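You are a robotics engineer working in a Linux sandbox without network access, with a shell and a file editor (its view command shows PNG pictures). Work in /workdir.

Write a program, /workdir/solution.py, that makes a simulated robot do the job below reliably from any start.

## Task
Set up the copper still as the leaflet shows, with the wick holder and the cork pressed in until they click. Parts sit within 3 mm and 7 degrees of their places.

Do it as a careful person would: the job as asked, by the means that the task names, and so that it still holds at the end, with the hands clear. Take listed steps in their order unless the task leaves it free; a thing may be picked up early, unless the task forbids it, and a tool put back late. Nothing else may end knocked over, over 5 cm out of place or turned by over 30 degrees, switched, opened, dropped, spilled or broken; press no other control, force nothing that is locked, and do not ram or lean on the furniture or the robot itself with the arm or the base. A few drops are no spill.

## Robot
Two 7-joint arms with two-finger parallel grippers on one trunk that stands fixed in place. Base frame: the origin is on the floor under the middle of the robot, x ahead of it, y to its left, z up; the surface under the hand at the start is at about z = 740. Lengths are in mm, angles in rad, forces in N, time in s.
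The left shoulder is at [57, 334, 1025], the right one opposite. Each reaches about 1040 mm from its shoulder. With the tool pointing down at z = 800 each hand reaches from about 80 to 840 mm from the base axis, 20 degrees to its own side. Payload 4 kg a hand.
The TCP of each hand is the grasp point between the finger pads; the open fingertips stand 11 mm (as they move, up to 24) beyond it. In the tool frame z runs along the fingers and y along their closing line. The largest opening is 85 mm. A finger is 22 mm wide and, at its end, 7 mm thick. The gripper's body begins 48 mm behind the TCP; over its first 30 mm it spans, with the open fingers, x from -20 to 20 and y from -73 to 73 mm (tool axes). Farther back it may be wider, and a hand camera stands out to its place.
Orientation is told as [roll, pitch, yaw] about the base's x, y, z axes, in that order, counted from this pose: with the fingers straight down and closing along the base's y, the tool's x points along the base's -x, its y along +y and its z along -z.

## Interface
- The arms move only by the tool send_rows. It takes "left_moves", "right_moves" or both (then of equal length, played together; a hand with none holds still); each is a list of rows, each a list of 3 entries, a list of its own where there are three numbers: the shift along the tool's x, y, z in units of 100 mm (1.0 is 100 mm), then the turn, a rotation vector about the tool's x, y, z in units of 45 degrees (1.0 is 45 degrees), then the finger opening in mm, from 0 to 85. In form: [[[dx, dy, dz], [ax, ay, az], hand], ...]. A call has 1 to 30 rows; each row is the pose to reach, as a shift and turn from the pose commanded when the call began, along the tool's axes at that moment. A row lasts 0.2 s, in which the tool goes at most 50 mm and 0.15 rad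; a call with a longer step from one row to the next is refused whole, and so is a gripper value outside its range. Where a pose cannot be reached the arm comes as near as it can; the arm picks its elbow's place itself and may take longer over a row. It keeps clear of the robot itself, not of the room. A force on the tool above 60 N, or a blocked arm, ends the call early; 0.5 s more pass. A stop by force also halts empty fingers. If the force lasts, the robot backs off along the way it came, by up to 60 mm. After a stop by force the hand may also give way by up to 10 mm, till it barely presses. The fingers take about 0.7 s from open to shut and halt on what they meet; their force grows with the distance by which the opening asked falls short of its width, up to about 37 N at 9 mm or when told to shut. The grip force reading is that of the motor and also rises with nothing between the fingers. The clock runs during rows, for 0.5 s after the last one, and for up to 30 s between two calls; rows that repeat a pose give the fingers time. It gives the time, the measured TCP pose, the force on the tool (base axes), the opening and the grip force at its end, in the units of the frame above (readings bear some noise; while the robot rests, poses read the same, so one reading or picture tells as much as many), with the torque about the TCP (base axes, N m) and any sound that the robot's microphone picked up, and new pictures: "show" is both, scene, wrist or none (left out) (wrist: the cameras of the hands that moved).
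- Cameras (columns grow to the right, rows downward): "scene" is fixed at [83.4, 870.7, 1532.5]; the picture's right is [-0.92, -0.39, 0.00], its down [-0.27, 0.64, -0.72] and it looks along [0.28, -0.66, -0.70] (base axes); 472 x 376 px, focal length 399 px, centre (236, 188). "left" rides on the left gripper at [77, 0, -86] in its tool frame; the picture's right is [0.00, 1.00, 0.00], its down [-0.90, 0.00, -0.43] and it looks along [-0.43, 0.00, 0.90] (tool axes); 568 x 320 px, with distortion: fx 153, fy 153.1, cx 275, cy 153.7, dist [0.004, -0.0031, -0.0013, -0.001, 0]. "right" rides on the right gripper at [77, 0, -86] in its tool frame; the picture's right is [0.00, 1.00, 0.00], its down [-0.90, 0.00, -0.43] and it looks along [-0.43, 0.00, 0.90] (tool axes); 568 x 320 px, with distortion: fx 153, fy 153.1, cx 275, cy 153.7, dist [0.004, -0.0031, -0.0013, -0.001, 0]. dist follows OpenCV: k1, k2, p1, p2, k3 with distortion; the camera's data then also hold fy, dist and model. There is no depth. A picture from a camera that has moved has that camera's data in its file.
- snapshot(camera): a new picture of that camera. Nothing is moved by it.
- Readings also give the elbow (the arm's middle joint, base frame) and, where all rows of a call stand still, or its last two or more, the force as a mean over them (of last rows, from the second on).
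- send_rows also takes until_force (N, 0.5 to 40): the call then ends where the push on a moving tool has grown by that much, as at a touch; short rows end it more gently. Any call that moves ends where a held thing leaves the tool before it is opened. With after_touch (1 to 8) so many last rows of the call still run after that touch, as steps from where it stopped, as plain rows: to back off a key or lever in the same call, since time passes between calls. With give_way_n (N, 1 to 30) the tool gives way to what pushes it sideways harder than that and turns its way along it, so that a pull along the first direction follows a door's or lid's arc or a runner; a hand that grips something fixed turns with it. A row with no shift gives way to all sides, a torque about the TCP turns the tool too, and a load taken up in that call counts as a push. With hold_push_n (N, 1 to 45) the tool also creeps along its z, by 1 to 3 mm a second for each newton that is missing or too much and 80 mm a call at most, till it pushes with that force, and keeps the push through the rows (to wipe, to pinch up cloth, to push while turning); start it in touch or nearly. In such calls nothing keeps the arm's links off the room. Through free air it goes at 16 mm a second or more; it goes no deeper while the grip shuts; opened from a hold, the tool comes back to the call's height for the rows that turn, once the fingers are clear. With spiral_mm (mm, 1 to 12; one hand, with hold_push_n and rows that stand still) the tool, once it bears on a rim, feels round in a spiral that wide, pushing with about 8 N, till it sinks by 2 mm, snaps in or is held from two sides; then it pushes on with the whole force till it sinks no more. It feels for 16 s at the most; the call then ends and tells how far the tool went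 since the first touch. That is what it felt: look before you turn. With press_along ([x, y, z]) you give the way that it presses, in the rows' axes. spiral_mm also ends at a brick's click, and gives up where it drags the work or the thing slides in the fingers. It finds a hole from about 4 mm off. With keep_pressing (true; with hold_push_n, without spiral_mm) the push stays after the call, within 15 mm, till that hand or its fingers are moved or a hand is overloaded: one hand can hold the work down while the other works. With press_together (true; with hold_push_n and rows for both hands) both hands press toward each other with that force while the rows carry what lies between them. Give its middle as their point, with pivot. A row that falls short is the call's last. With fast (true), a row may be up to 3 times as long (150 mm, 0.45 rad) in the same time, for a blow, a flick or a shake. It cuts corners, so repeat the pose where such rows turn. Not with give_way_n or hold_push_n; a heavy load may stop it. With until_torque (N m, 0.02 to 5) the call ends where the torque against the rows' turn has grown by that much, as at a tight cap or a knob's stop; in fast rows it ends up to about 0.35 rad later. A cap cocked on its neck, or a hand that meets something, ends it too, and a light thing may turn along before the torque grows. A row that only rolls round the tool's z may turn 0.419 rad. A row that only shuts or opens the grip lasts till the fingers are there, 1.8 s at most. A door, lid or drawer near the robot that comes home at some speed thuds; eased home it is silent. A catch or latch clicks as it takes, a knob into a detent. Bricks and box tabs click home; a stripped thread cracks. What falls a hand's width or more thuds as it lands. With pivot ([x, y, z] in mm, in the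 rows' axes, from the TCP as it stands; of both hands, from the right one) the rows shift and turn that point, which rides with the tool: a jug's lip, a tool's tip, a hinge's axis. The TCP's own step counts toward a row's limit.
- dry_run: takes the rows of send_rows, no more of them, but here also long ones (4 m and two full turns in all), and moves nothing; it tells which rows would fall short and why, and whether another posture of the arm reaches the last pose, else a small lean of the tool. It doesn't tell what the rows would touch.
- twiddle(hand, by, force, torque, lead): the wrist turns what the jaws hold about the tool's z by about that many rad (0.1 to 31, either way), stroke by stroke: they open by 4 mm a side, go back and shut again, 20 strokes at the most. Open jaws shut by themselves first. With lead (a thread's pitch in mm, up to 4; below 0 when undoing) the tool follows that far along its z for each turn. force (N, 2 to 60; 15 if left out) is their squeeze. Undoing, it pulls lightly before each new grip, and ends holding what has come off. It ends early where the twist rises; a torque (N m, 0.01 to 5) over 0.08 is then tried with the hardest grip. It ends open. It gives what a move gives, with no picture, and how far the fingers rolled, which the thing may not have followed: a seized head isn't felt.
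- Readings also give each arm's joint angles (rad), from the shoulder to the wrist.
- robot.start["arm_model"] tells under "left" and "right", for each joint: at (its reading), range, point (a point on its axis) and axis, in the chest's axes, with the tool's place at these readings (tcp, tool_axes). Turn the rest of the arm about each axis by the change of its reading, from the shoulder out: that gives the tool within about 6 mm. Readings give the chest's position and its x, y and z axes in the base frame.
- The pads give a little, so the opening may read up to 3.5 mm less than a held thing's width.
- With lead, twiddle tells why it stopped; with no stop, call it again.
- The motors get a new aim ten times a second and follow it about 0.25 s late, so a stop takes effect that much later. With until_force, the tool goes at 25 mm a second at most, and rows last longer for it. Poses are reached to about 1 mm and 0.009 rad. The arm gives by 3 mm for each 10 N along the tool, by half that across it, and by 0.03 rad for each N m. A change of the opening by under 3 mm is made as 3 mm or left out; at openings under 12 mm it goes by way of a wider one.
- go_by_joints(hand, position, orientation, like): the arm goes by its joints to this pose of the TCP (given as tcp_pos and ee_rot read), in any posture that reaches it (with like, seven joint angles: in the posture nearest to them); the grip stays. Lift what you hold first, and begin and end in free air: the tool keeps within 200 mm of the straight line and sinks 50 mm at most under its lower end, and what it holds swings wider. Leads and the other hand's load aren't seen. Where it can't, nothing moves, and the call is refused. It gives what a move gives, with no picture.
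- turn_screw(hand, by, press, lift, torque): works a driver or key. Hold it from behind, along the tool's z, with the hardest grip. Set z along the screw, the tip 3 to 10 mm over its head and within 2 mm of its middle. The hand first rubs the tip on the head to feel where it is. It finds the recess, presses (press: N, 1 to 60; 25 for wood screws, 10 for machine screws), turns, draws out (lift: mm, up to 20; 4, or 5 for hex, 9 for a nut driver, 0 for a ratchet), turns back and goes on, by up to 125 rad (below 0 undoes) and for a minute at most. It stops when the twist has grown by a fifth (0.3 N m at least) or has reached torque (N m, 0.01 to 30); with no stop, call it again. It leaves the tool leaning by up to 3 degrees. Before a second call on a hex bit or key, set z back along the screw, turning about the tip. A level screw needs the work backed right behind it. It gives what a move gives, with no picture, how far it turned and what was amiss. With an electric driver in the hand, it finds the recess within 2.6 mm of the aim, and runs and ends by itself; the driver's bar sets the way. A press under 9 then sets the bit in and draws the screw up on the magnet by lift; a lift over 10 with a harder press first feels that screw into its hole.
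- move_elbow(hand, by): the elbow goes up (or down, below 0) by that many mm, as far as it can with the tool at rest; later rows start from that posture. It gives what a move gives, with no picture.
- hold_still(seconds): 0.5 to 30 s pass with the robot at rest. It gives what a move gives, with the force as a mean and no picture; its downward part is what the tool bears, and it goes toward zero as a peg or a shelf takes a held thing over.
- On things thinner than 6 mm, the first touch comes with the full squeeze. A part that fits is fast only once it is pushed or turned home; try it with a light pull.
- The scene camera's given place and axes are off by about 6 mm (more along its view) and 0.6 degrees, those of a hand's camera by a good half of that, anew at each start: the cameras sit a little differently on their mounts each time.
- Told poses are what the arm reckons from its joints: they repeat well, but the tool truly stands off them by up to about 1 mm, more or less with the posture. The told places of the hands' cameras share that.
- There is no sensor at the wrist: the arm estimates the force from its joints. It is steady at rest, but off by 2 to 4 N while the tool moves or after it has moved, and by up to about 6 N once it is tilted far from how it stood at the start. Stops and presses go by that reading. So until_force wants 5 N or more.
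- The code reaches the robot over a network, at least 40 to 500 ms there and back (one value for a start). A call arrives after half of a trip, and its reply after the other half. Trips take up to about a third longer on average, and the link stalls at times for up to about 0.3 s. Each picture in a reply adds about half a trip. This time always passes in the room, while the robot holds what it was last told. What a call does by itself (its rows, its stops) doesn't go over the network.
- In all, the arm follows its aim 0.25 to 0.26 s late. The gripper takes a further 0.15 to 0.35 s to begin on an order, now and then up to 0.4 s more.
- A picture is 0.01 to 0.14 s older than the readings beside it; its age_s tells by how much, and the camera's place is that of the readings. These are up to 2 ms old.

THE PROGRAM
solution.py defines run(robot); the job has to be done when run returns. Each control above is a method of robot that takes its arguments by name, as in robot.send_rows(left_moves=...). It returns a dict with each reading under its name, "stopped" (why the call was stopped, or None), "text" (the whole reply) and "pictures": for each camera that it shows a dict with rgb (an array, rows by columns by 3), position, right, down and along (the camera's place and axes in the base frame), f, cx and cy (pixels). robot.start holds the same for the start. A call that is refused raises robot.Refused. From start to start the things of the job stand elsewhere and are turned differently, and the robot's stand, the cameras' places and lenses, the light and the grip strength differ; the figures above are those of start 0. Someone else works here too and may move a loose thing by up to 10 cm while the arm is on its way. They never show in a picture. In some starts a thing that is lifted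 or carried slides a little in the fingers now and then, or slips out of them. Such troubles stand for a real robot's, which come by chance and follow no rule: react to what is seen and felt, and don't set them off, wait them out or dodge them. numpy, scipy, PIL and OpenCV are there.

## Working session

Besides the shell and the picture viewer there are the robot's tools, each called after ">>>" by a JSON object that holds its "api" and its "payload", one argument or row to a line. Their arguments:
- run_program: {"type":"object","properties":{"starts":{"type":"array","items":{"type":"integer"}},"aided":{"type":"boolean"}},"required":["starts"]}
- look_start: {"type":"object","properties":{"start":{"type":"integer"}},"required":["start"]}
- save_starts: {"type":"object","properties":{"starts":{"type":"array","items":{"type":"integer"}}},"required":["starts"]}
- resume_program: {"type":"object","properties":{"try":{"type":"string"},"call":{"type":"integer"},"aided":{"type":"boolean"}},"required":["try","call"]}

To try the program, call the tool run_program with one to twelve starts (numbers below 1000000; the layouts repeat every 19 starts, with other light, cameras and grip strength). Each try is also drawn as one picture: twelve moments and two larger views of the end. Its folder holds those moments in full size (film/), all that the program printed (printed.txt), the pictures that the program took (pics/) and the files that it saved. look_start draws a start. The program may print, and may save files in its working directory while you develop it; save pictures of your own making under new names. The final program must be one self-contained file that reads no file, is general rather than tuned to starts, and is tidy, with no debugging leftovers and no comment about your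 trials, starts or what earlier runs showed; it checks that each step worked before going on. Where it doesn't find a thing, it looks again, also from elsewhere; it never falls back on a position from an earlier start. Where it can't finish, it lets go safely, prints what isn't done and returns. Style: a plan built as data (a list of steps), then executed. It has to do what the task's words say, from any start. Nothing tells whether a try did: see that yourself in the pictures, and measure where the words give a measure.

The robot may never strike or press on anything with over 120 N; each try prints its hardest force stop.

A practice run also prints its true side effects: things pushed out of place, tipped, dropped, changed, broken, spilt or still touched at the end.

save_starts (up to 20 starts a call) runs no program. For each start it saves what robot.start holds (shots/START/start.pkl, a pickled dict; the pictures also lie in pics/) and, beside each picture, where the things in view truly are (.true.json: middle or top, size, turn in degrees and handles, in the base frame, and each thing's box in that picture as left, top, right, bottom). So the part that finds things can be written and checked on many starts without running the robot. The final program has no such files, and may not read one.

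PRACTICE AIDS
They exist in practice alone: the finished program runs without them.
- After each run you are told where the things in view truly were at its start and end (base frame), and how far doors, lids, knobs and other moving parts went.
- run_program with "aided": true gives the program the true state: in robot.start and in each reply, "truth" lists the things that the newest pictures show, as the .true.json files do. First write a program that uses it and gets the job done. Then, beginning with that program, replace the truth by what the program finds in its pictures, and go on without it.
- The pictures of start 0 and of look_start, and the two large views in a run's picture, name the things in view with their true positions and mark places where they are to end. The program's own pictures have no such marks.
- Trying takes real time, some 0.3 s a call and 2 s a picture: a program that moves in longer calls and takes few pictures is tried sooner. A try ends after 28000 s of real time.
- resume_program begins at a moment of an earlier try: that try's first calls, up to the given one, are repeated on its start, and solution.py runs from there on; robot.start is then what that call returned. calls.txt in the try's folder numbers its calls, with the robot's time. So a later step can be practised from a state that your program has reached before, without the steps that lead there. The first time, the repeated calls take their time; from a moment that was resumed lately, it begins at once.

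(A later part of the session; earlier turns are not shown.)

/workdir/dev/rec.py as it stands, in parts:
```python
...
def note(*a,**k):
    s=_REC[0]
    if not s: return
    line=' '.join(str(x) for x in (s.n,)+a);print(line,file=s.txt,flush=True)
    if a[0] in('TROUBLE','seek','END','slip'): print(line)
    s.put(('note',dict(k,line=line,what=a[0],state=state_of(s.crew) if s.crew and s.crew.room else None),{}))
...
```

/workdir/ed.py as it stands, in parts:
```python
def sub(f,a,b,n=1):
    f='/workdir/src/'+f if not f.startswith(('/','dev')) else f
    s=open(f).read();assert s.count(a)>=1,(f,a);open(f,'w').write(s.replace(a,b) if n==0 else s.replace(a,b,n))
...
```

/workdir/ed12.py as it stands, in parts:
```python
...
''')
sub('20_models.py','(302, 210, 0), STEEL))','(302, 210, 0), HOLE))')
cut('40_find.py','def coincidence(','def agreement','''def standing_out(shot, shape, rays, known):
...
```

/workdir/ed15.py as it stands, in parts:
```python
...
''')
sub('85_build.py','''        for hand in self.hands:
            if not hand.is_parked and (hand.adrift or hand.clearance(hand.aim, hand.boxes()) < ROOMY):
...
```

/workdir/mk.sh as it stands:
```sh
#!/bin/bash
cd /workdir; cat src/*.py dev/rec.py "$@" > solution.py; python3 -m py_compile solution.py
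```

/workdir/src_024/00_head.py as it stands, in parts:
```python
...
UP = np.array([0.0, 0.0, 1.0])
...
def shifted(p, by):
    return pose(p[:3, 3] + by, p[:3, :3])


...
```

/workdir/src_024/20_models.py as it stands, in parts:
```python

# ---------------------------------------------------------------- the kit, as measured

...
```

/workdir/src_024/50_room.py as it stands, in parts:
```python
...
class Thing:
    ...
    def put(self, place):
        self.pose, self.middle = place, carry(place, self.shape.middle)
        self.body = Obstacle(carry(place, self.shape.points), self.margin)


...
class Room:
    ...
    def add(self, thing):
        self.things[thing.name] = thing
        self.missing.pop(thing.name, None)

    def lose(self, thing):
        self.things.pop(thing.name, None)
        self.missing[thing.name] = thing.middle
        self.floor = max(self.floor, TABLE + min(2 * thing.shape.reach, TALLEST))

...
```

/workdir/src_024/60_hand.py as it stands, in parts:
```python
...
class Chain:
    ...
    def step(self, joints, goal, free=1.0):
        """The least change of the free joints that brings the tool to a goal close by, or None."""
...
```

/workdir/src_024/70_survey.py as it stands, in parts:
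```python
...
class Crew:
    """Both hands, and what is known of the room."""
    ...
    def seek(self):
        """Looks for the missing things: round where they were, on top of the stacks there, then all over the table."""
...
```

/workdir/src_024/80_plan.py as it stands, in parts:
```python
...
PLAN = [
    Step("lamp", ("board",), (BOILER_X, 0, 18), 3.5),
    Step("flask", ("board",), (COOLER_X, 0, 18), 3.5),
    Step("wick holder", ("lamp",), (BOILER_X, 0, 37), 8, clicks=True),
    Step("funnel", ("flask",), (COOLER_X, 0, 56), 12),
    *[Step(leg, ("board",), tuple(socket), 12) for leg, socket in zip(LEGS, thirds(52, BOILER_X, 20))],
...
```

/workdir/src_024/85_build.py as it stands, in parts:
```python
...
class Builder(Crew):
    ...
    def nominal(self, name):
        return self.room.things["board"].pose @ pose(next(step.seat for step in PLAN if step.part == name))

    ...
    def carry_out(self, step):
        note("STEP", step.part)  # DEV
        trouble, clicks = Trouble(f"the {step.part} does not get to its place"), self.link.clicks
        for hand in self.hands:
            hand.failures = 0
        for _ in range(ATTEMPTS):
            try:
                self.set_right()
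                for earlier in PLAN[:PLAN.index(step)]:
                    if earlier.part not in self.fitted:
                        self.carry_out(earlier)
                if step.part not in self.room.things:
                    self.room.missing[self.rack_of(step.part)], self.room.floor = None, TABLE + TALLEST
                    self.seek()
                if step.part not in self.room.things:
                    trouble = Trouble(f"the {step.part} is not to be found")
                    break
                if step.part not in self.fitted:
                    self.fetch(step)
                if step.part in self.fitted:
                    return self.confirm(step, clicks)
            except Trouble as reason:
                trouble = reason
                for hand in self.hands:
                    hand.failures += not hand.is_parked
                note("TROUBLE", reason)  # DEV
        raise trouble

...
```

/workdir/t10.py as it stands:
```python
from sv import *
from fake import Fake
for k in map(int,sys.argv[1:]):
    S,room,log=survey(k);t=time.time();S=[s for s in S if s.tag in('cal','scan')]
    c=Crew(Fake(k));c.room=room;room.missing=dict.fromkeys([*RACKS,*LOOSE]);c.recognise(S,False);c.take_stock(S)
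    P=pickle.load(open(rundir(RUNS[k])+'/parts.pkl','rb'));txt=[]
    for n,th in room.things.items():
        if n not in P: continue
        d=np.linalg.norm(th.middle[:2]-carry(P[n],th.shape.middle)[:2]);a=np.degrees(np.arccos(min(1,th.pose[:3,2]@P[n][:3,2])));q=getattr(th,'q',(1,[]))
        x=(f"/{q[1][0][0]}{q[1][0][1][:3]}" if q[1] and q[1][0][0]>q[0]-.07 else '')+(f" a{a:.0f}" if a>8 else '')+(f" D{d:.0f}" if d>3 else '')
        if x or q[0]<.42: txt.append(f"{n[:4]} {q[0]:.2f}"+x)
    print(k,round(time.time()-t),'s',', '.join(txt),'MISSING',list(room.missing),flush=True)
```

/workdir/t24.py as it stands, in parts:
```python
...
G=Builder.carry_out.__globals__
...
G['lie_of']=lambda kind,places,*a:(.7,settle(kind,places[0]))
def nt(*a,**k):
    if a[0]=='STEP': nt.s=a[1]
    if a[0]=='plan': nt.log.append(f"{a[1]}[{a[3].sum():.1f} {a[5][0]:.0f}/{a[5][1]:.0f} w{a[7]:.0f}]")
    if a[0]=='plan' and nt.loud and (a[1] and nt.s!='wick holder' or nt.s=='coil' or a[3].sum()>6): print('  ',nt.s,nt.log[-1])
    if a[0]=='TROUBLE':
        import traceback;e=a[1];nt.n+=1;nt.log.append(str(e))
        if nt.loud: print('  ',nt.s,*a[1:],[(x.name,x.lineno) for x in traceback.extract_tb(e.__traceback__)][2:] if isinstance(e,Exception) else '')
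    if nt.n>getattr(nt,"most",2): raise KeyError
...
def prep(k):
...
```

```bash
cd /workdir && cat src/40_find.py
```

```text
# ---------------------------------------------------------------- finding things by their colours

# Per material: mean and spread of brightness, redness and blueness (logarithmic, against the table's green).
TINTS = [(GREEN, (-0.15, 0.00, 0.00), (0.55, 0.06, 0.06)),
         (WOOD, (0.42, 0.54, -0.08), (0.30, 0.06, 0.06)),
         (WOOD, (0.70, 0.51, -0.17), (0.22, 0.07, 0.05)),
         (COPPER, (0.15, 0.93, -0.35), (0.55, 0.15, 0.13)),
         (COPPER, (-0.75, 1.60, -0.25), (0.50, 0.45, 0.25)),
         (BRASS, (0.25, 0.54, -0.65), (0.55, 0.12, 0.28)),
         (IRON, (-0.75, 0.27, 0.18), (0.40, 0.09, 0.08)),
         (STEEL, (0.62, 0.31, 0.21), (0.35, 0.06, 0.06)),
         (WHITE, (1.38, 0.33, 0.26), (0.27, 0.06, 0.06)),
         (BLUE, (-0.40, -0.06, 1.10), (0.50, 0.16, 0.32)),
         (PURPLE, (0.05, 0.45, 0.73), (0.35, 0.08, 0.17)),
         (HOLE, (-1.50, 0.45, -0.25), (0.45, 0.50, 0.60))]
ALIKE = [(WOOD, COPPER, BRASS), (STEEL, WHITE), (BLUE, PURPLE, IRON)]      # too much so to be told apart in small spots


def materials_in(shot):
    """For each pixel, how much it looks like each material (0 to 255)."""
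    logs = np.log(shot.rgb.astype(np.float32) + 6)
    red, green, blue = np.moveaxis(logs, -1, 0)
    table = (green - red > 0.12) & (green - blue > 0.08) & ~shot.blind
    logs -= np.median(logs[table if table.sum() > 200 else ~shot.blind], axis=0)
    tint = logs @ np.array([[1 / 3, 1, 0], [1 / 3, -1, -1], [1 / 3, 0, 1]], np.float32)
    tint[shot.rgb.min(2) > 243] = (1.15, 0.33, 0.25)      # glare
    likeness = np.zeros((*green.shape, HOLE + 1), np.float32)
    for material, mean, spread in TINTS:
        away = (tint - np.float32(mean)) / np.float32(spread)
        likeness[..., material] += (1 + np.einsum("ijk,ijk->ij", away, away) / 4) ** -3
    likeness /= likeness.sum(2, keepdims=True) + 0.01
    likeness[..., COPPER] += 0.5 * likeness[..., HOLE]
    likeness[..., [STEEL, WHITE]] += 0.5 * likeness[..., [WHITE, STEEL]]
    return (255 * likeness).astype(np.uint8)


@lru_cache(maxsize=None)
def top_view(shape, rest):
    """Points on what shows of a resting shape from above and on the table round it,
    with their materials and their shares in the whole."""
    rest = np.reshape(rest, (4, 4))
    cloud = carry(rest, shape.points)
    low, high = cloud.min(0)[:2], cloud.max(0)[:2]
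    step = max(1.0, (high - low).max() / 150)
    rim = int(np.ceil(max(6.0, shape.reach / 12) / step))
    ticks = [np.arange(a - step * (rim + 1), b + step * (rim + 2), step) for a, b in zip(low, high)]
    grid = np.stack(np.meshgrid(*ticks, [0.0], indexing="ij"), -1).reshape(-1, 3)
    eye = np.array([*(low + high) / 2, 2e4])
    rays = unit(grid - eye)
    distance, faces = shape.cast(carry(inverse(rest), eye), rays @ rest[:3, :3])
    material = shape.materials[faces]
    solid = (material >= 0).reshape(len(ticks[0]), -1).astype(np.uint8)
    gaps = cv2.distanceTransform(1 - solid, cv2.DIST_L2, 3).ravel()
    grid[material >= 0] = (eye + rays * np.where(material >= 0, distance, 0)[:, None])[material >= 0]
    material[(gaps > rim / 3) & (gaps <= rim)] = GREEN
    chosen, shares = [], []
    for m in np.unique(material[material >= 0]):
        every = np.flatnonzero(material == m)
        some = np.random.default_rng(0).permutation(every)[:90]
        chosen += list(some)
        shares += [(1 if m == GREEN else len(every) / solid.sum()) / len(some)] * len(some)
    return grid[chosen], material[chosen], np.array(shares)


def wooden_and_other(things):
    """The things that a part may lie on as on the table, and the rest."""
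    return [thing for thing in things if thing.shape.wooden], [thing for thing in things if not thing.shape.wooden]


def slide(shape, place, shots, span, hiders=()):
    """Shifts a shape over the table, by the span at most, to where the pictures' colours suit it best:
    its own within its outline, the ground's round it.  Returns how well they do (up to 1) and the pose."""
    ticks = np.linspace(-span, span, 11 if span else 1)
    shifts = np.stack(np.meshgrid(ticks, ticks, [0.0]), -1).reshape(-1, 1, 3)
    sums, weights = np.outer((0, 5.0), np.ones(len(shifts))), np.full((2, len(shifts)), 8.0)
    wooden, other = wooden_and_other(hiders)
    for shot in shots:
        wood = shot.cover([thing.body.points[::9] for thing in wooden], 0)
        flat = shot.project(carry(place, shape.points[::5]))
        low, high = np.clip([flat.min(0), flat.max(0)], -100, 700)
        step = max(np.sqrt(np.prod(high - low + 1)) / 19, 1)
        rim = 1.4 * step + 3
        grid = np.stack(np.meshgrid(*[np.arange(a - rim, b + rim + 1, step) for a, b in zip(low, high)]), -1)
        rays = shot.rays(grid.reshape(-1, 2))
        distance, faces = shape.cast(carry(inverse(place), shot.eye), rays @ place[:3, :3])
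        solid, material = faces >= 0, shape.materials[faces]
        gaps = step * cv2.distanceTransform((~solid).reshape(grid.shape[:2]).astype(np.uint8), cv2.DIST_L2, 3).ravel()
        points = shot.eye + rays * np.where(solid, distance, np.linalg.norm(carry(place, shape.middle) - shot.eye))[:, None]
        clear = ~hidden(points, shot.eye, wooden)
        clear &= ~hidden(np.where(solid[:, None], points, shot.eye + 2000 * rays), shot.eye, other)
        clear &= (material != STEEL) | ~mirrors_table(
            rays @ place[:3, :3], shape.normals(carry(inverse(place), points), faces), place[2, :3])
        own = np.setdiff1d(material, (-1, HOLE))
        for k, chosen in enumerate((clear & solid, clear & (gaps > 2.2) & (gaps < rim))):
            pixels = shot.project(points[chosen] + shifts)
            seen = shot.sees(pixels)
            u, v = np.moveaxis(np.round(pixels).astype(int) * seen[..., None], -1, 0)
            shown = shot.materials[v, u] / np.float32(255)
            shown[..., GREEN] += wood[v, u] * shown[..., WOOD]
            shown[..., WOOD] *= ~wood[v, u]
            if k:
                suits = 0.6 * shown[..., GREEN] + 0.4 * (1 - shown[..., own].max(2, initial=0))
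            else:
                suits = 0.4 * (1 - shown[..., GREEN]) + 0.6 * shown[:, np.arange(chosen.sum()), material[chosen]]
            sums[k], weights[k] = sums[k] + (suits * seen).sum(1), weights[k] + seen.sum(1)
    scores = (sums / weights).sum(0) - 1
    return scores.max(), shifted(place, shifts[scores.argmax(), 0])


def standing_out(shot, shape, rays, known):
    """For each ray: whether the picture can tell a shape from what is known to lie there,
    how plainly it shows the shape, and how far off the known thing is."""
    pixels, own = shot.project(shot.eye + 100 * rays), np.setdiff1d(shape.materials, (-1, HOLE))
    depths, behind = backdrop(shot.eye, rays, known)
    ground = np.isin(behind, (GREEN, WOOD))
    alike = [HOLE, *(material for kin in ALIKE if np.isin(kin, own).any() for material in kin)]
    clear = shot.sees(pixels) & (ground | ~np.isin(behind, alike))
    shown = shot.materials[tuple(np.round(pixels).astype(int).T[::-1] * clear)] / 255
    shown[behind == WOOD, GREEN], shown[behind == WOOD, WOOD] = shown[behind == WOOD][:, [GREEN, WOOD]].sum(1), 0
    return clear, (1.2 * shown[:, own].sum(1) + ground * (0.3 - 0.7 * shown[:, GREEN])).clip(0, 1), depths


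def coincidence(shape, place, shots, hiders):
    """How far a shape's silhouette coincides with what stands out round it (up to 1)."""
    both, either, offsets = 0.0, 1.0, shape.points[::5] - shape.centre
    for shot in shots:
        around = shot.cover([carry(place, shape.centre + 1.2 * np.vstack([offsets, -offsets]))], 3) & ~shot.blind
        v, u = np.nonzero(around)
        v, u = [index[::1 + len(v) // 2000] for index in (v, u)]
        rays = shot.rays(np.c_[u, v])
        clear, plain, depths = standing_out(shot, shape, rays, hiders)
        solid = shape.cast(carry(inverse(place), shot.eye), rays @ place[:3, :3])[0] < depths + 1.5
        other = np.where(np.isinf(depths), shot.materials[v, u, GREEN] < 60, plain > 0.5)
        both, either = both + (solid & other & clear).sum(), either + ((solid | other) & clear).sum()
    return both / either


def leaflet_in(shots, place):
    """Moves the leaflet from a rough place to where its foot borders best on the table's green;
    returns how well it does (up to 1) and the pose."""
    rim = np.array([(0, y, 0) for y in range(-200, 201, 20)] + [(x, y, 0) for x in range(10, 101, 10) for y in (-210, 210)])
    inward = np.where(rim[:, :1] > 0, -rim * (0, 1 / 210, 0), (1, 0, 0))
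    pairs = np.array([rim - 6 * inward, rim + 6 * inward]) @ place[:3, :3].T
    best, span = np.zeros(3), np.array([60, 100, 0.24])
    for share in (1, 1 / 6):
        moves = best + share * span * np.array(list(itertools.product(np.linspace(-1, 1, 15), repeat=3)))
        points = pairs[:, None] @ Rotation.from_rotvec(-moves * UP).as_matrix() + (place[:3, 3] + moves * (1, 1, 0))[:, None]
        sums, weights = 0.0, 0.2
        for shot in shots:
            pixels = shot.project(points)
            seen = shot.sees(pixels).all(0)
            u, v = np.moveaxis(np.round(pixels).astype(int), -1, 0) * seen
            outside, inside = shot.materials[v, u, GREEN] / 255
            sums, weights = sums + seen * (outside - inside), weights + seen
        scores = (sums / weights).mean(1) - 0.04 * np.linalg.norm(moves / span, axis=1)
        best = moves[scores.argmax()]
    return scores.max(), moved(place, (*best[:2], 0, 0, 0, best[2]), place[:3, 3])


def agreement(shot, shape, places):
    """How well a picture's edges and colours agree with a held shape at each of these places,
    of which the first is the expected one."""
    flat = shot.project(np.vstack([carry(place, shape.points[::9]) for place in places[::3]]))
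    low, high = np.clip([flat.min(0) - 2, flat.max(0) + 2], 0, shot.size)
    step = max(np.sqrt(np.prod(high - low + 1)) / 45, 1)
    grid = np.stack(np.meshgrid(*[np.arange(a, b, step) for a, b in zip(low, high)]), -1).reshape(-1, 2)
    grid = grid[shot.sees(grid)]
    rays, shown, sums = shot.rays(grid), shot.materials[tuple(np.round(grid).astype(int).T[::-1])] / 255, []
    for place in places:
        eye = carry(inverse(place), shot.eye)
        step = max(1.5 * np.linalg.norm(eye - shape.middle) / shot.lens[0, 0], shape.reach / 40)
        points, ways, plain = shape.outline(eye, place[2, :3], step)
        pixels = shot.project(carry(place, points))
        u, v = unit(shot.project(carry(place, points + 0.1 * ways)) - pixels).T
        edges = (sample(shot.grain, pixels[None])[0] * np.c_[v * v - u * u, -2 * u * v]).sum(1)
        weights = shot.sees(pixels) * np.maximum(plain, 0.5) * (0.1 + np.abs(u))
        faces = shape.cast(eye, rays @ place[:3, :3])[1]
        solid = faces >= 0
        colours = shown[solid, shape.materials[faces[solid]]] - 2 * shown[solid, GREEN]
        sums.append(((edges - 0.1) @ weights, (colours - 0.15).sum(), weights.sum() + 3, solid.sum() + 10))
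    sums = np.array(sums)
    return (sums[:, :2] / sums[0, 2:]).sum(1)


def slip_of(shot, shape, place, pivot, pull):
    """The pose of a held shape if a picture shows that it has slid between the pads, along an earlier
    pull or straight down, or that its weight has swung it about the pivot; else None."""
    centre, axis = carry(place, pivot), shot.tool[:3, 1]
    lever = np.linalg.norm(shape.points - pivot, axis=1).max()
    ways = [unit(way - axis * (axis @ way)) for way in np.linspace(pull, -UP, 1 + int(3 * abs(1 + pull[2]) ** 0.5))]
    tried = [(0.0, shifted(place, way * by)) for way in ways for by in (0, -1, 1, -2, 2, 3)]
    tried += [(0.05, shifted(place, way * by)) for way in ways for by in range(4, 15)]
    if np.linalg.norm(np.cross(carry(place, shape.centre) - centre, axis)) > 20:
        tried += [(0.3, moved(place, np.r_[0, 0, 0, axis * sign * by], centre)) for sign in (-1, 1)
                  for by in np.arange(4.5 / min(lever, 40), 0.5 + lever / 150, min(0.06, 2 / lever))]
    doubts, places = zip(*tried)
    scores = agreement(shot, shape, places) - doubts
    best = scores.argmax()
    note("slip", round(scores[np.array(doubts) > 0].max() - scores[np.array(doubts) == 0].max(), 2), (inverse(place) @ places[best])[:3, 3], np.degrees(turn_vector(places[best][:3, :3] @ place[:3, :3].T) @ axis).round()) if doubts[best] else 0  # DEV
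    return places[best] if doubts[best] else None


def seat_in_fingers(shot, shape, place, pivot, wide):
    """The pose of a held shape, corrected by a picture.  The pads align a slim one but for how far they
    have yielded to one side; a wide one may also sit askew between them."""
    frame = pose(carry(place, pivot), shot.tool[:3, :3])
    if not wide:
        seen = fit(shape, place, [shot], (0.2, 1, 0.2, 0.005, 0.005, 0.005), (), (2, 1.5, 1, 1), frame)[0]
        return shifted(place, frame[:3, 1] * carry(inverse(frame) @ seen, pivot)[1])
    tried = []
    for x, swing, twist in itertools.product((0, -2.5, 2.5), (0, -0.12, 0.12), (0, -0.03, 0.03, -0.06, 0.06)):
        start = frame @ pose((x, 0, 0), turn((0, swing, twist))) @ inverse(frame) @ place
        seen, support = fit(shape, start, [shot], (1.5, 1, 0.3, 0.005, 0.012, 0.03), (), NARROW, frame)
        tried.append((support - 0.4 * abs(swing), seen))
    return max(tried, key=first)[1]


def best_views(shots, cloud, count):
    """The few pictures that show a cloud of points best: whole, from near and steeply."""
    def worth(shot):
        way = shot.eye - cloud.mean(0)
        return shot.sees(shot.project(cloud[::7])).mean() ** 3 * way[2] ** 2 / np.linalg.norm(way) ** 3
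    return sorted(shots, key=worth)[::-1][:count]


class Evidence:
    """Which material the pictures show at each cell of a stretch of the table, level by level.
    Steep and near views count most.  What known things cover in a picture doesn't count,
    but their bare wood counts as table."""

    def __init__(self, shots, low, high, cell, height, known=(), table=None):
        self.low, self.cell, self.rise = np.array(low, float), cell, 2.4 * cell
        self.counts = np.ceil((np.subtract(high, low)) / cell).astype(int)
        views, (wooden, other) = [], wooden_and_other(known)
        covered = [thing.body.points for thing in other]
        covered += [carry(thing.pose, Shape(lathe).points) for thing in wooden for lathe in thing.shape.lathes]
        for shot in shots:
            rays = shot.rays(np.stack(np.meshgrid(*map(np.arange, shot.size)), -1))
            steep, above = np.maximum(-rays[..., 2], 0.01), shot.eye[2] - TABLE
            weight = steep ** 8 * (300 / above) ** 2
            weight[shot.blind | shot.cover(covered, 1)] = 0
            materials, wood = shot.materials.copy(), shot.cover([thing.body.points for thing in wooden], 1)
            materials[wood, GREEN], materials[wood, WOOD] = materials[wood, GREEN] + materials[wood, WOOD], 0
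            if table is not None:      # the walls tell nothing
                lands = shot.eye[:2] + rays[..., :2] * (above / steep)[..., None]
                materials = materials * ((lands > table.min(0) + (-200, 9)) & (lands < table.max(0) - 9)).all(2)[..., None]
            views.append((shot, materials, weight.astype(np.float32)))
        self.levels = np.stack([self._level(views, TABLE + self.rise * k) for k in range(int(height / self.rise) + 2)])
        self.ground = np.ones(self.counts, bool) if table is None else self.inside(table)      # for a thing's middle
        for thing in other:
            self.rule_out(self.inside(thing.body.points))

    def _level(self, views, z):
        total = np.zeros((*self.counts, HOLE + 1), np.float32)
        weights = np.full(self.counts, 1e-4, np.float32)
        for shot, materials, weight in views:
            span = 2.4 * (shot.eye[2] - z) * np.array([[-1], [1]])
            start, end = np.clip((shot.eye[:2] + span - self.low) / self.cell, 0, self.counts).astype(int)
            if (end > start).all():
                x, y = self.low + start * self.cell
                warp = shot.matrix @ [[0, self.cell, x], [self.cell, 0, y], [0, 0, z], [0, 0, 1]]
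                seen, heft = [cv2.warpPerspective(image, warp, tuple(map(int, (end - start)[::-1])),
                                                  flags=cv2.WARP_INVERSE_MAP | cv2.INTER_LINEAR)
                              for image in (materials, weight)]
                window = tuple(map(slice, start, end))
                total[window] += seen * heft[..., None]
                weights[window] += heft
        shares = np.moveaxis(total / weights[..., None], -1, 0) * (100 / 255)
        shares[1:] -= 0.5 * shares[GREEN]
        return shares.astype(np.int8)

    def table(self):
        """The corners of the rectangle round the large green patches, or None."""
        mask = cv2.morphologyEx((self.levels[0, GREEN] > 50).astype(np.uint8), cv2.MORPH_OPEN, np.ones((3, 3)))
        _, labels, stats, _ = cv2.connectedComponentsWithStats(mask)
        if len(stats) < 2:
            return None
        areas = stats[1:, cv2.CC_STAT_AREA]
        cells = np.argwhere(np.isin(labels, 1 + np.flatnonzero(areas > areas.max() / 12)))
        return self.low + self.cell * cv2.boxPoints(cv2.minAreaRect(cells.astype(np.float32)))

    def inside(self, points):
        """The cells within the convex hull of these points of the room."""
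        cells = np.round((points[:, :2] - self.low) / self.cell).astype(np.int32)
        return cv2.fillConvexPoly(np.zeros(self.counts, np.uint8), cv2.convexHull(cells[:, ::-1].copy()), 1) > 0

    def rule_out(self, cells):
        """Nothing more is to be found in these cells."""
        self.levels[:, GREEN, cells] = 80
        self.levels[:, GREEN + 1:, cells] = -50
        self.ground[cells] = False

    def spots(self, count):
        """The middles of the few largest patches on the table that are not green and not yet explained."""
        other = self.levels[1:6, GREEN + 1:].clip(0).sum(1, dtype=np.int16).max(0) > 55
        mask = cv2.morphologyEx((other & self.ground).astype(np.uint8), cv2.MORPH_OPEN, np.ones((3, 3)))
        _, _, stats, middles = cv2.connectedComponentsWithStats(mask)
        width = np.minimum(stats[1:, cv2.CC_STAT_WIDTH], stats[1:, cv2.CC_STAT_HEIGHT])
        return [np.r_[self.low + self.cell * middles[1 + i, ::-1], TABLE + 15] for i in np.argsort(-width)[:count]]

    def matches(self, shape, rest, period, count):
        """The best few places of a shape that rests so, as (score up to 1, pose).
        period: the turn about the vertical after which it looks the same (0 for any)."""
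        points, materials, shares = top_view(shape, tuple(rest.ravel()))
        levels = np.clip(np.round(points[:, 2] / self.rise).astype(int), 0, len(self.levels) - 1)
        main = materials == np.bincount(materials, shares * np.where(materials == HOLE, 0.05, materials != GREEN)).argmax()
        crowd = [np.sort(np.linalg.norm(points[main] - p, axis=1))[:20].sum() for p in points[main]]
        anchor = np.flatnonzero(main)[np.argmin(crowd)]
        stride = 1 + int(shape.reach / 15 / self.cell)
        seeds = cv2.dilate((self.levels[levels[anchor], materials[anchor]] > 25).astype(np.uint8), np.ones((3, 3)))
        seeded = np.argwhere(seeds[::stride, ::stride]) * stride
        steps = np.array([self.counts[1], 1])
        planes = (levels * (HOLE + 1) + materials) * self.counts.prod()
        turns = max(1, int(period * shape.reach / (1.6 * self.cell * stride)))
        parts = np.float32(np.c_[materials == GREEN, materials != GREEN] * shares[:, None] / 100)
        found = []
        for yaw in np.arange(turns) * period / turns:
            offsets = (points - points[anchor]) @ turn(UP * yaw).T
            middle = np.round(offsets[materials != GREEN, :2].mean(0) / self.cell).astype(int)
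            cells = seeded[self.ground.take((seeded + middle) @ steps, mode="clip")]
            picks = (cells @ steps)[:, None] + planes + np.round(offsets[:, :2] / self.cell).astype(int) @ steps
            scores = (self.levels.take(picks, mode="clip") @ parts).clip(0).prod(1)
            origins = self.low + cells * self.cell - (turn(UP * yaw) @ points[anchor])[:2]
            found.append(np.c_[scores, origins, np.full(len(cells), yaw)][np.argsort(-scores)[:400]])
        found, best = np.vstack(found), []
        while len(found) and len(best) < count:
            score, x, y, yaw = found[found[:, 0].argmax()]
            best.append((score, pose((x, y, TABLE), yaw=yaw) @ rest))
            found = found[(np.hypot(*(found[:, 1:3] - (x, y)).T) > max(12, shape.reach / 3))
                          | (abs(wrap(found[:, 3] - yaw, period or 1)) > 0.7)]
        return best
```

```bash
cd /workdir && cat src/65_search.py
```

```text
# ---------------------------------------------------------------- telling the parts apart

ON_TABLE = np.array([1, 1, 0, 0, 0, 0])
TURNING = np.array([0, 0, 0, 0, 0, 1])
FAINT, LIKELY, SURE, PLAIN = 0.22, 0.33, 0.45, 0.68      # qualities of a match


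def home_in(kind, place, shots, hiders, leans=False):
    """From a rough place of a part that rests, or else leans, to the true one; returns the quality (up to 1) and the pose."""
    shape, turns = kind.shape, kind.period_at(place) > 0
    shots = best_views(shots, carry(place, shape.points), 3)
    suits, place = slide(shape, place, shots, 6 + shape.reach / 4, hiders)
    if suits < 0.15:
        return 0.0, place
    if turns:
        centre = carry(place, shape.centre)
        place = max((slide(shape, moved(place, TURNING * yaw * min(0.3, 12 / shape.reach), centre), shots, 5, hiders)
                     for yaw in (-1, -0.5, 0, 0.5, 1)), key=first)[1]
    slack = 4 * ON_TABLE + 0.15 * TURNING * turns + leans * np.array([0, 0, 6, 0.2, 0.2, 0])
    place, support = fit(shape, place, shots, slack, hiders, (4, 3) * leans + (2.5, 2, 1.5, 1, 1))
    return (support + slide(shape, place, shots, 0, hiders)[0]) / 2, place


def fit_widely(shape, place, shots, hiders, turns, span):
    """Fits a shape to pictures, the first from above.  As like edges lie side by side, it also starts from turns
    and from shifts by up to the span.  Returns the pose, at the height that it had, and the share of edges that fit."""
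    middle = carry(place, shape.middle)

    def tried(start):
        found, support = fit(shape, start, shots, (3, 3, 2, 0, 0, 0.1 * turns), hiders)
        ray = carry(found, shape.middle) - shots[0].eye      # a picture tells the way to a thing better than how far it is
        level = shifted(found, ray / ray[2] * (place - found)[2, 3])
        far = np.linalg.norm(carry(level, shape.middle) - middle)
        return support + 0.3 * slide(shape, found, shots, 0, hiders)[0] - 0.06 * far / span, level, support

    ring = [np.array([np.cos(a), np.sin(a), 0, 0, 0, 0]) for a in np.arange(6) * np.pi / 3]
    twists = [TURNING * yaw * min(0.2, 9 / shape.reach) for yaw in (-3, -2, -1, 1, 2, 3) if turns]
    best = tried(place)
    for motions in ([span * way for way in ring], twists, [span / 2 * way for way in ring], twists[2:4]):
        start = best[1]
        best = max([best, *(tried(moved(start, motion, carry(start, shape.centre))) for motion in motions)], key=first)
    return best[1:]


def top_at(spot, things):
    """How high these things reach round a spot."""
    points = np.vstack([thing.body.points for thing in things])
    return points[np.linalg.norm((points - spot)[:, :2], axis=1) < 32, 2].max(initial=TABLE)


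def grounds_at(spot, reach, things):
    """The heights that a part of this reach may lie on with its centre at a spot: the table's,
    a wooden block's or that of what stands there."""
    if spot[2] > TABLE + 25 + reach:
        return [top_at(spot, things)]
    for thing in wooden_and_other(things)[0]:
        block, local = thing.shape.blocks[0], carry(inverse(thing.pose), spot)
        outside = np.maximum(block.low - local, local - block.high)[:2].max()
        if outside < reach / 2:
            return [TABLE + block.high[2]] + [TABLE] * bool(outside > 0)
    return [TABLE]


def poses_at(kind, rests, spot, shots, hiders, count=3):
    """The few ways of resting with its centre near a spot that suit the pictures best."""
    shots, tried = best_views(shots, spot + kind.shape.points - kind.shape.centre, 2), []
    for rest, ground in itertools.product(rests, grounds_at(spot, kind.shape.reach, hiders)):
        for yaw in np.arange(0, kind.period_at(rest) + 0.01, min(0.55, 20 / kind.shape.reach)):
            place = pose(yaw=yaw) @ rest
            place[:3, 3] += np.r_[(spot - carry(place, kind.shape.centre))[:2], ground]
            tried.append(slide(kind.shape, place, shots, 6 + kind.shape.reach / 3, hiders))
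            if len(tried) > 3 and max(tried, key=first)[0] < 0:
                break
    return [place for _, place in sorted(tried, key=first)[-count:]]


def guesses_for(name, kind, evidence, shots, hiders, anyhow=False):
    """Places where a part may be, in one of its usual rests or else anyhow, as (quality, thing)."""
    places, rests = [], kind.rests if anyhow else kind.usual
    for rest in rests:
        places += [place for score, place in evidence.matches(kind.shape, rest, kind.period_at(rest), 3) if score > 0.04]
    spots = []
    for centre in [carry(place, kind.shape.centre) for place in places] + evidence.spots(2 + anyhow):
        if all(np.linalg.norm((centre - spot)[:2]) > max(12, kind.shape.reach / 2) for spot in spots):
            spots.append(centre)
    if anyhow or kind.shape.reach < 40 and len(rests) > 1:
        places += [place for spot in spots for place in poses_at(kind, rests, spot, shots, hiders)]
    else:
        places += [moved(place, TURNING * np.pi, carry(place, kind.shape.centre))
                   for place in places if kind.period_at(place) > THIRD]
    fits = [home_in(kind, place, shots, hiders) for place in places]
    guesses = [(quality, Thing(name, kind.shape, place)) for quality, place in fits if quality > (FAINT if anyhow else LIKELY)]
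    taken = wooden_and_other(hiders)[1] if anyhow else hiders
    return [guess for guess in guesses if not any(overlap(guess[1], other) for other in taken)]


class Silhouettes:
    """What stands out in a shape's colours round a spot, on a coarse grid for each picture, to try many poses on."""

    def __init__(self, shape, spot, shots, hiders):
        self.shape, self.spot, self.views = shape, spot, []
        self.points = np.random.default_rng(0).permutation(np.c_[shape.points, np.ones(len(shape.points))])[:500].T
        cell = max(np.sqrt(len(shape.points) / 110), 1.2)
        self.side = side = int((2.4 * shape.reach + 24) / cell)
        grid = np.stack(np.meshgrid(*[(np.arange(2 * side) + 0.5) / 2] * 2, [1.0]), -1).reshape(-1, 3)
        for shot in shots:
            way, scale = unit(spot - shot.eye), np.linalg.norm(spot - shot.eye) / cell
            lens = np.array([[scale, 0, side / 2], [0, scale, side / 2], [0, 0, 1]]) @ [*across(way), way]
            rays = unit(grid @ np.linalg.inv(lens).T)
            clear, plain, depths = standing_out(shot, shape, rays, hiders)
            shares = np.c_[clear * plain, clear].reshape(side, 2, side, 2, 2).mean((1, 3))
            shares[[0, -1]] = shares[:, [0, -1]] = 0
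            depths = (depths * (rays @ way)).reshape(side, 2, side, 2).max((1, 3)).ravel() + 1.5
            self.views.append((lens @ np.c_[np.eye(3), -shot.eye], np.float32(shares.reshape(-1, 2)), np.float32(depths)))

    def scores(self, places):
        """For each pose, how far the shape's silhouettes coincide with what stands out."""
        both, either = 0.0, 1.0
        for matrix, shares, depths in self.views:
            flat = np.float32(matrix @ places) @ np.float32(self.points)
            u, v = np.moveaxis((flat[:, :2] / flat[:, 2:]).astype(np.int32).clip(0, self.side - 1), 1, 0)
            covered = np.zeros((len(places), len(shares)), np.float32)
            cells = v * self.side + u
            np.put_along_axis(covered, cells * (flat[:, 2] < depths[cells]), 1, 1)
            shared, solid = (covered @ shares).T
            both, either = both + shared, either + solid + shares[:, 0].sum() - shared
        return both / either

    def search(self, starts, count, litter=8):
        """The few poses that coincide best, bred by ever smaller changes from some starts and many chance ones."""
        chance, centre = np.random.default_rng(0), self.shape.centre
        places = np.array([*starts, *(pose(self.spot - r @ centre, r) for r in Rotation.random(240, 0).as_matrix())])
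        for size in np.geomspace(1, 0.06, 24):
            tried = np.repeat(places, litter, 0)
            changes = size * chance.normal(size=(len(tried), 6)) * chance.uniform(0.2, 1, (len(tried), 1))
            changes[::litter] = 0
            centres = tried[:, :3] @ np.r_[centre, 1] + changes[:, :3] * (4 + self.shape.reach / 8)
            tried[:, :3, :3] = Rotation.from_rotvec(0.45 * changes[:, 3:]).as_matrix() @ tried[:, :3, :3]
            tried[:, :3, 3] = centres - tried[:, :3, :3] @ centre
            tried[:, 2, 3] += (TABLE - (tried[:, 2] @ self.points).min(1)).clip(0)
            scores = self.scores(tried).reshape(-1, litter)
            best = np.argsort(-scores.max(1))[:max(int(0.88 * len(scores)), 12)]
            places = tried[litter * best + scores[best].argmax(1)]
        return places[:count]


def lie_of(kind, places, shots, hiders):
    """How a part lies that close views show at about the first of these places, as (quality, pose)."""
    shape = kind.shape

    def ranked(starts, leans=False, known=()):
        fits = [home_in(kind, start, shots, hiders, leans) for start in starts]
        fits = [((2 * quality + coincidence(shape, place, shots, hiders)) / 3, place) for quality, place in fits]
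        return sorted([*fits, *known], key=first, reverse=True)

    def edges_on(match):
        found = (edges_near(shot, shape, match[1], 1, hiders)[2:] for shot in shots)
        return sum((trust * np.exp(-0.5 * misses ** 2)) @ plain ** 2 for misses, trust, plain in found)

    spot = carry(places[0], shape.centre)
    resting = ranked([*places, *(place for rest in kind.rests for place in poses_at(kind, [rest], spot, shots, hiders, 2))])
    quality, place = ranked([moved(place, TURNING * yaw, carry(place, shape.centre))
                             for _, place in resting[:4] for yaw in (0, np.pi)])[0]
    if quality < PLAIN:
        silhouettes = Silhouettes(shape, carry(place, shape.centre) if quality > FAINT else spot, shots, hiders)
        leaning = ranked([place, places[0], *silhouettes.search([place, *places], 5)], True)
        for _ in range(2):
            best = leaning[0][1]
            leaning = ranked([moved(best, np.r_[0, 0, 0, axis * by], carry(best, shape.centre))
                              for axis in best[:3, :2].T for by in (-0.25, 0.25, np.pi)], True, leaning)
        note("leaning", round(quality, 2), round(leaning[0][0], 2))  # DEV
        if leaning[0][0] > quality + 0.05:      # of poses that fit alike, the one that explains most is true
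            quality, place = max((match for match in leaning if match[0] > leaning[0][0] - 0.03), key=edges_on)
    if kind.reversible and tilt_of(place) > np.pi / 2:
        return quality, place @ moved(np.eye(4), (0, 0, 0, 0, np.pi, 0), shape.middle * UP)
    return quality, place


def overlap(one, other):
    """Whether the middle of the smaller of two things lies within the larger one, seen from above."""
    small, large = sorted((one, other), key=lambda thing: thing.shape.reach)
    hull = cv2.convexHull(np.ascontiguousarray(large.body.points[:, :2]))
    return cv2.pointPolygonTest(hull, tuple(map(float, small.middle[:2])), True) > -2 - 1.5 * large.margin


def identify(kinds, evidence, shots, known):
    """Finds parts of these named kinds one by one, the surest first; returns them as (quality, thing)."""
    found, guesses, known = [], {}, list(known)
    while True:
        missing = [name for name in kinds if all(name != thing.name for _, thing in found)]
        for name in missing:
            if name not in guesses:
                guesses[name] = guesses_for(name, kinds[name], evidence, shots, known)
        if not any(guesses[name] for name in missing):
            return found
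        found.append(max((guess for name in missing for guess in guesses[name]), key=first))
        known.append(found[-1][1])
        known[-1].q = (found[-1][0], sorted([(round(g[0], 2), g[1].name) for n in missing for g in guesses[n] if overlap(g[1], known[-1]) and (g[1].name != known[-1].name or g[1].pose[:3, 2] @ known[-1].pose[:3, 2] < 0.9 or 'rack' in g[1].name and g[1].pose[:3, 0] @ known[-1].pose[:3, 0] < 0.9)])[-1:])  # DEV
        evidence.rule_out(evidence.inside(known[-1].body.points))
        guesses = {name: [guess for guess in guesses[name] if not overlap(guess[1], known[-1])] for name in missing}
        if max((guess[0] for rest in guesses.values() for guess in rest), default=0) < SURE + 0.1:
            guesses = {name: rest for name, rest in guesses.items() if rest and max(rest, key=first)[0] > SURE}


def gone_from(shot, thing, hiders):
    """Whether a picture has a good view of a thing's place and does not show it there."""
    points, way = carry(thing.pose, thing.shape.points[::7]), shot.eye - thing.middle
    if np.linalg.norm(way) > 200 + 5 * thing.shape.reach or unit(way)[2] < 0.6:
        return False
    if (shot.sees(shot.project(points)) & ~hidden(points, shot.eye, hiders)).mean() < 0.7:
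        return False
    return slide(thing.shape, thing.pose, [shot], 5, hiders)[0] < 0.05
```

```bash
cd /workdir && sleep 200; cat o1.txt o2.txt | cut -c1-200
```

```text
0 30 s leaf 1.00 D4 MISSING []
1 30 s leaf 1.00 D4, triv 0.41, trip 0.39 MISSING []
2 37 s  MISSING []
3 33 s leaf 1.00 D6, wick 0.57/0.55wic D3, trip 0.39 D5 MISSING []
4 29 s leg  1.00 D3, trip 0.33 MISSING []
5 46 s leaf 1.00 D4, trip 0.47 D12 MISSING ['thermometer']
10 29 s leaf 1.00 D4 MISSING []
11 23 s wick 0.60/0.55wic MISSING []
12 32 s leaf 1.00 D4, coil 0.51 D3, triv 0.42 MISSING []
13 35 s leaf 1.00 D5, triv 0.40 MISSING ['can']
14 28 s  MISSING []
15 44 s wick 0.58/0.52wic a14, ther 0.47/0.42the MISSING []
16 38 s leaf 1.00 D7, trip 0.35 D4 MISSING []
```

```bash
cd /workdir && export OMP_NUM_THREADS=1 OPENBLAS_NUM_THREADS=1; sleep 120; cat o1.txt o2.txt | cut -c1-200 | grep "^[6789] \|^1[78] "; SRC=src_021 python3 t10.py 5; grep -h "seek\|TROUBLE" runs/020_start385/notes.txt | head
```

```text
6 32 s triv 0.40 MISSING []
7 26 s  MISSING []
8 47 s leaf 1.00 D11, wick 0.64/0.57wic, triv 0.39 MISSING []
9 35 s leaf 1.00 D6, trip 0.42 MISSING []
17 34 s leaf 1.00 D5, coil 0.46 D4, triv 0.43 D13 MISSING []
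18 36 s leaf 1.00 D6 MISSING []
5 46 s trip 0.47 D12 MISSING ['thermometer']
118 seek thermometer 0.69 [ 373.8 -420.1  754.7] 90.0
```

```bash
cd /workdir && export OMP_NUM_THREADS=1 OPENBLAS_NUM_THREADS=1; cat > t124.py <<'EOF'
from t24 import *
# a part is lost over its seat: can all the views be had?
for k in map(int,sys.argv[1:]):
  out=[];t=time.time()
  for name in ('can','lid','dome','pipe','thermometer'):
    f,c=prep(k);R=c.room;i=[s.part for s in PLAN].index(name)
    for s in PLAN[:i]: R.things[s.part].put(c.nominal(s.part));c.fitted.append(s.part);c.unracked.add(s.part)
    th=R.things[name];th.put(shifted(c.nominal(name),UP*30));c.unracked.add(name);R.lose(th)
    c.recognise=lambda *a:None;c.scan=lambda *a:[];ex=[]
    def examine(thing):
        try: Crew.examine(c,thing);ex.append('.')
        except Trouble as e: ex.append('x' if 'view' in str(e) else '.');raise
    G['lie_of']=lambda kind,places,*a:(.1,places[0]);c.examine=examine
    try: c.seek();r=''
    except Trouble as e: r='FAIL '+str(e)
    out.append(name+' '+''.join(ex)+r)
  print(k,out,round(time.time()-t),flush=True)
EOF
sed -i 's/^def nt(\*a,\*\*k):/def nt(*a,**k):\n    if len(a)>1 and a[1]=="not found": return/' t24.py
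(timeout 500 python3 t124.py 0 1 2 3 4 5 6 7 8 > o1.txt 2>&1 &  timeout 500 python3 t124.py 9 10 11 12 13 14 15 16 17 18 > o2.txt 2>&1; wait); cat o1.txt o2.txt | grep -v LEEWAY | cut -c1-200
```

```text
0 ['can .', 'lid .', 'dome .', 'pipe ..', 'thermometer .'] 6
1 ['can .', 'lid .', 'dome .', 'pipe ..', 'thermometer .'] 5
2 ['can .', 'lid .', 'dome .', 'pipe ..', 'thermometer .'] 5
3 ['can .', 'lid .', 'dome .', 'pipe ..', 'thermometer .'] 5
4 ['can .', 'lid .', 'dome .', 'pipe ..', 'thermometer .'] 7
5 ['can .', 'lid .', 'dome .', 'pipe ..', 'thermometer .'] 9
6 ['can .', 'lid .', 'dome .', 'pipe ..', 'thermometer .'] 7
7 ['can .', 'lid .', 'dome .', 'pipe ..', 'thermometer .'] 6
8 ['can .', 'lid .', 'dome .', 'pipe ..', 'thermometer .'] 5
9 ['can .', 'lid .', 'dome .', 'pipe ..', 'thermometer .'] 5
10 ['can .', 'lid .', 'dome .', 'pipe ..', 'thermometer .'] 5
11 ['can .', 'lid .', 'dome .', 'pipe ..', 'thermometer .'] 8
12 ['can .', 'lid .', 'dome .', 'pipe ..', 'thermometer .'] 5
13 ['can .', 'lid .', 'dome .', 'pipe ..', 'thermometer .'] 5
14 ['can .', 'lid .', 'dome .', 'pipe ..', 'thermometer .'] 6
15 ['can .', 'lid .', 'dome .', 'pipe ..', 'thermometer .'] 5
16 ['can .', 'lid .', 'dome .', 'pipe ..', 'thermometer .'] 5
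17 ['can .', 'lid .', 'dome .', 'pipe ..', 'thermometer .'] 6
18 ['can .', 'lid .', 'dome .', 'pipe ..', 'thermometer .'] 7
```

```bash
cd /workdir && cat dev/e7.py; python3 - <<'EOF'
from ed import *
sub('85_build.py','''                note("TROUBLE", reason)  # DEV
''','''                print(f"Fitting the {step.part}: {reason}.")
                note("TROUBLE", reason)  # DEV
''')
sub('dev/rec.py',"if a[0] in('TROUBLE','seek','END','slip'): print(line)","if a[0] in('END','slip'): print(line)")
sub('20_models.py',"the kit, as measured","the kit")
EOF
./mk.sh dev/e7.py; export OMP_NUM_THREADS=1; python3 t24.py 9 | grep -v LEEWAY; rm -rf src_025; cp -r src src_025; pgrep -fa python | head; free -m
```

```text
_run=run
def run(robot):
    import traceback
    t0=_time.process_time();rec=Rec(robot);init=Builder.__init__;sv=Builder.survey
    def i2(s,r): init(s,r);rec.crew=s
    def s2(s): sv(s);note('END','survey cpu',round(_time.process_time()-t0),set(LOOSE)-set(s.room.things) or '')
    Builder.__init__=i2;Builder.survey=s2
    try: _run(rec)
    except Exception as e: note('END',repr(e),traceback.format_exc())
    note('END','fitted',len(rec.crew.fitted),'cpu',round(_time.process_time()-t0),'t',rec.last['t'])
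               total        used        free      shared  buff/cache   available
Mem:            3984         390        3327          13         522        3594
Swap:              0           0           0Traceback (most recent call last):
  File "/workdir/t24.py", line 45, in <module>
    for st in PLAN: c.carry_out(st)
                    ~~~~~~~~~~~^^^^
  File "/workdir/src/85_build.py", line 371, in carry_out
    self.fetch(step)
    ~~~~~~~~~~^^^^^^
  File "/workdir/src/85_build.py", line 323, in fetch
    self.pick(thing, plan)
    ~~~~~~~~~^^^^^^^^^^^^^
  File "/workdir/t24.py", line 36, in pick
    def pick(thing,plan): f.width=plan.hold.width;Builder.pick(c,thing,plan)
                                                  ~~~~~~~~~~~~^^^^^^^^^^^^^^
  File "/workdir/src/85_build.py", line 177, in pick
    note("grip", e0, (hand.pose[:3, 3] - tool[:3, 3]) @ tool[:3, :3], "gap", round(hand.gap - hold.width, 1), hand.reading("force"))  # DEV
    ~~~~^^^^^^^^^^^^^^^^^^^^^^^^^^^^^^^^^^^^^^^^^^^^^^^^^^^^^^^^^^^^^^^^^^^^^^^^^^^^^^^^^^^^^^^^^^^^^^^^^^^^^^^^^^^^^^^^^^^^^^^^^^^^
  File "/workdir/t24.py", line 21, in nt
    if len(a)>1 and a[1]=="not found": return
                    ^^^^^^^^^^^^^^^^^
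ValueError: The truth value of an array with more than one element is ambiguous. Use a.any() or a.all()
```

```bash
cd /workdir && sed -i 's/if len(a)>1 and a\[1\]=="not found": return/if len(a)>1 and str(a[1])=="not found": return/' t24.py; export OMP_NUM_THREADS=1; python3 t24.py 9 | grep -v LEEWAY
```

```text
   coil [4.0 18/72 w18]
9 479 calls 745 sim s 45 cpu elbow 2
```

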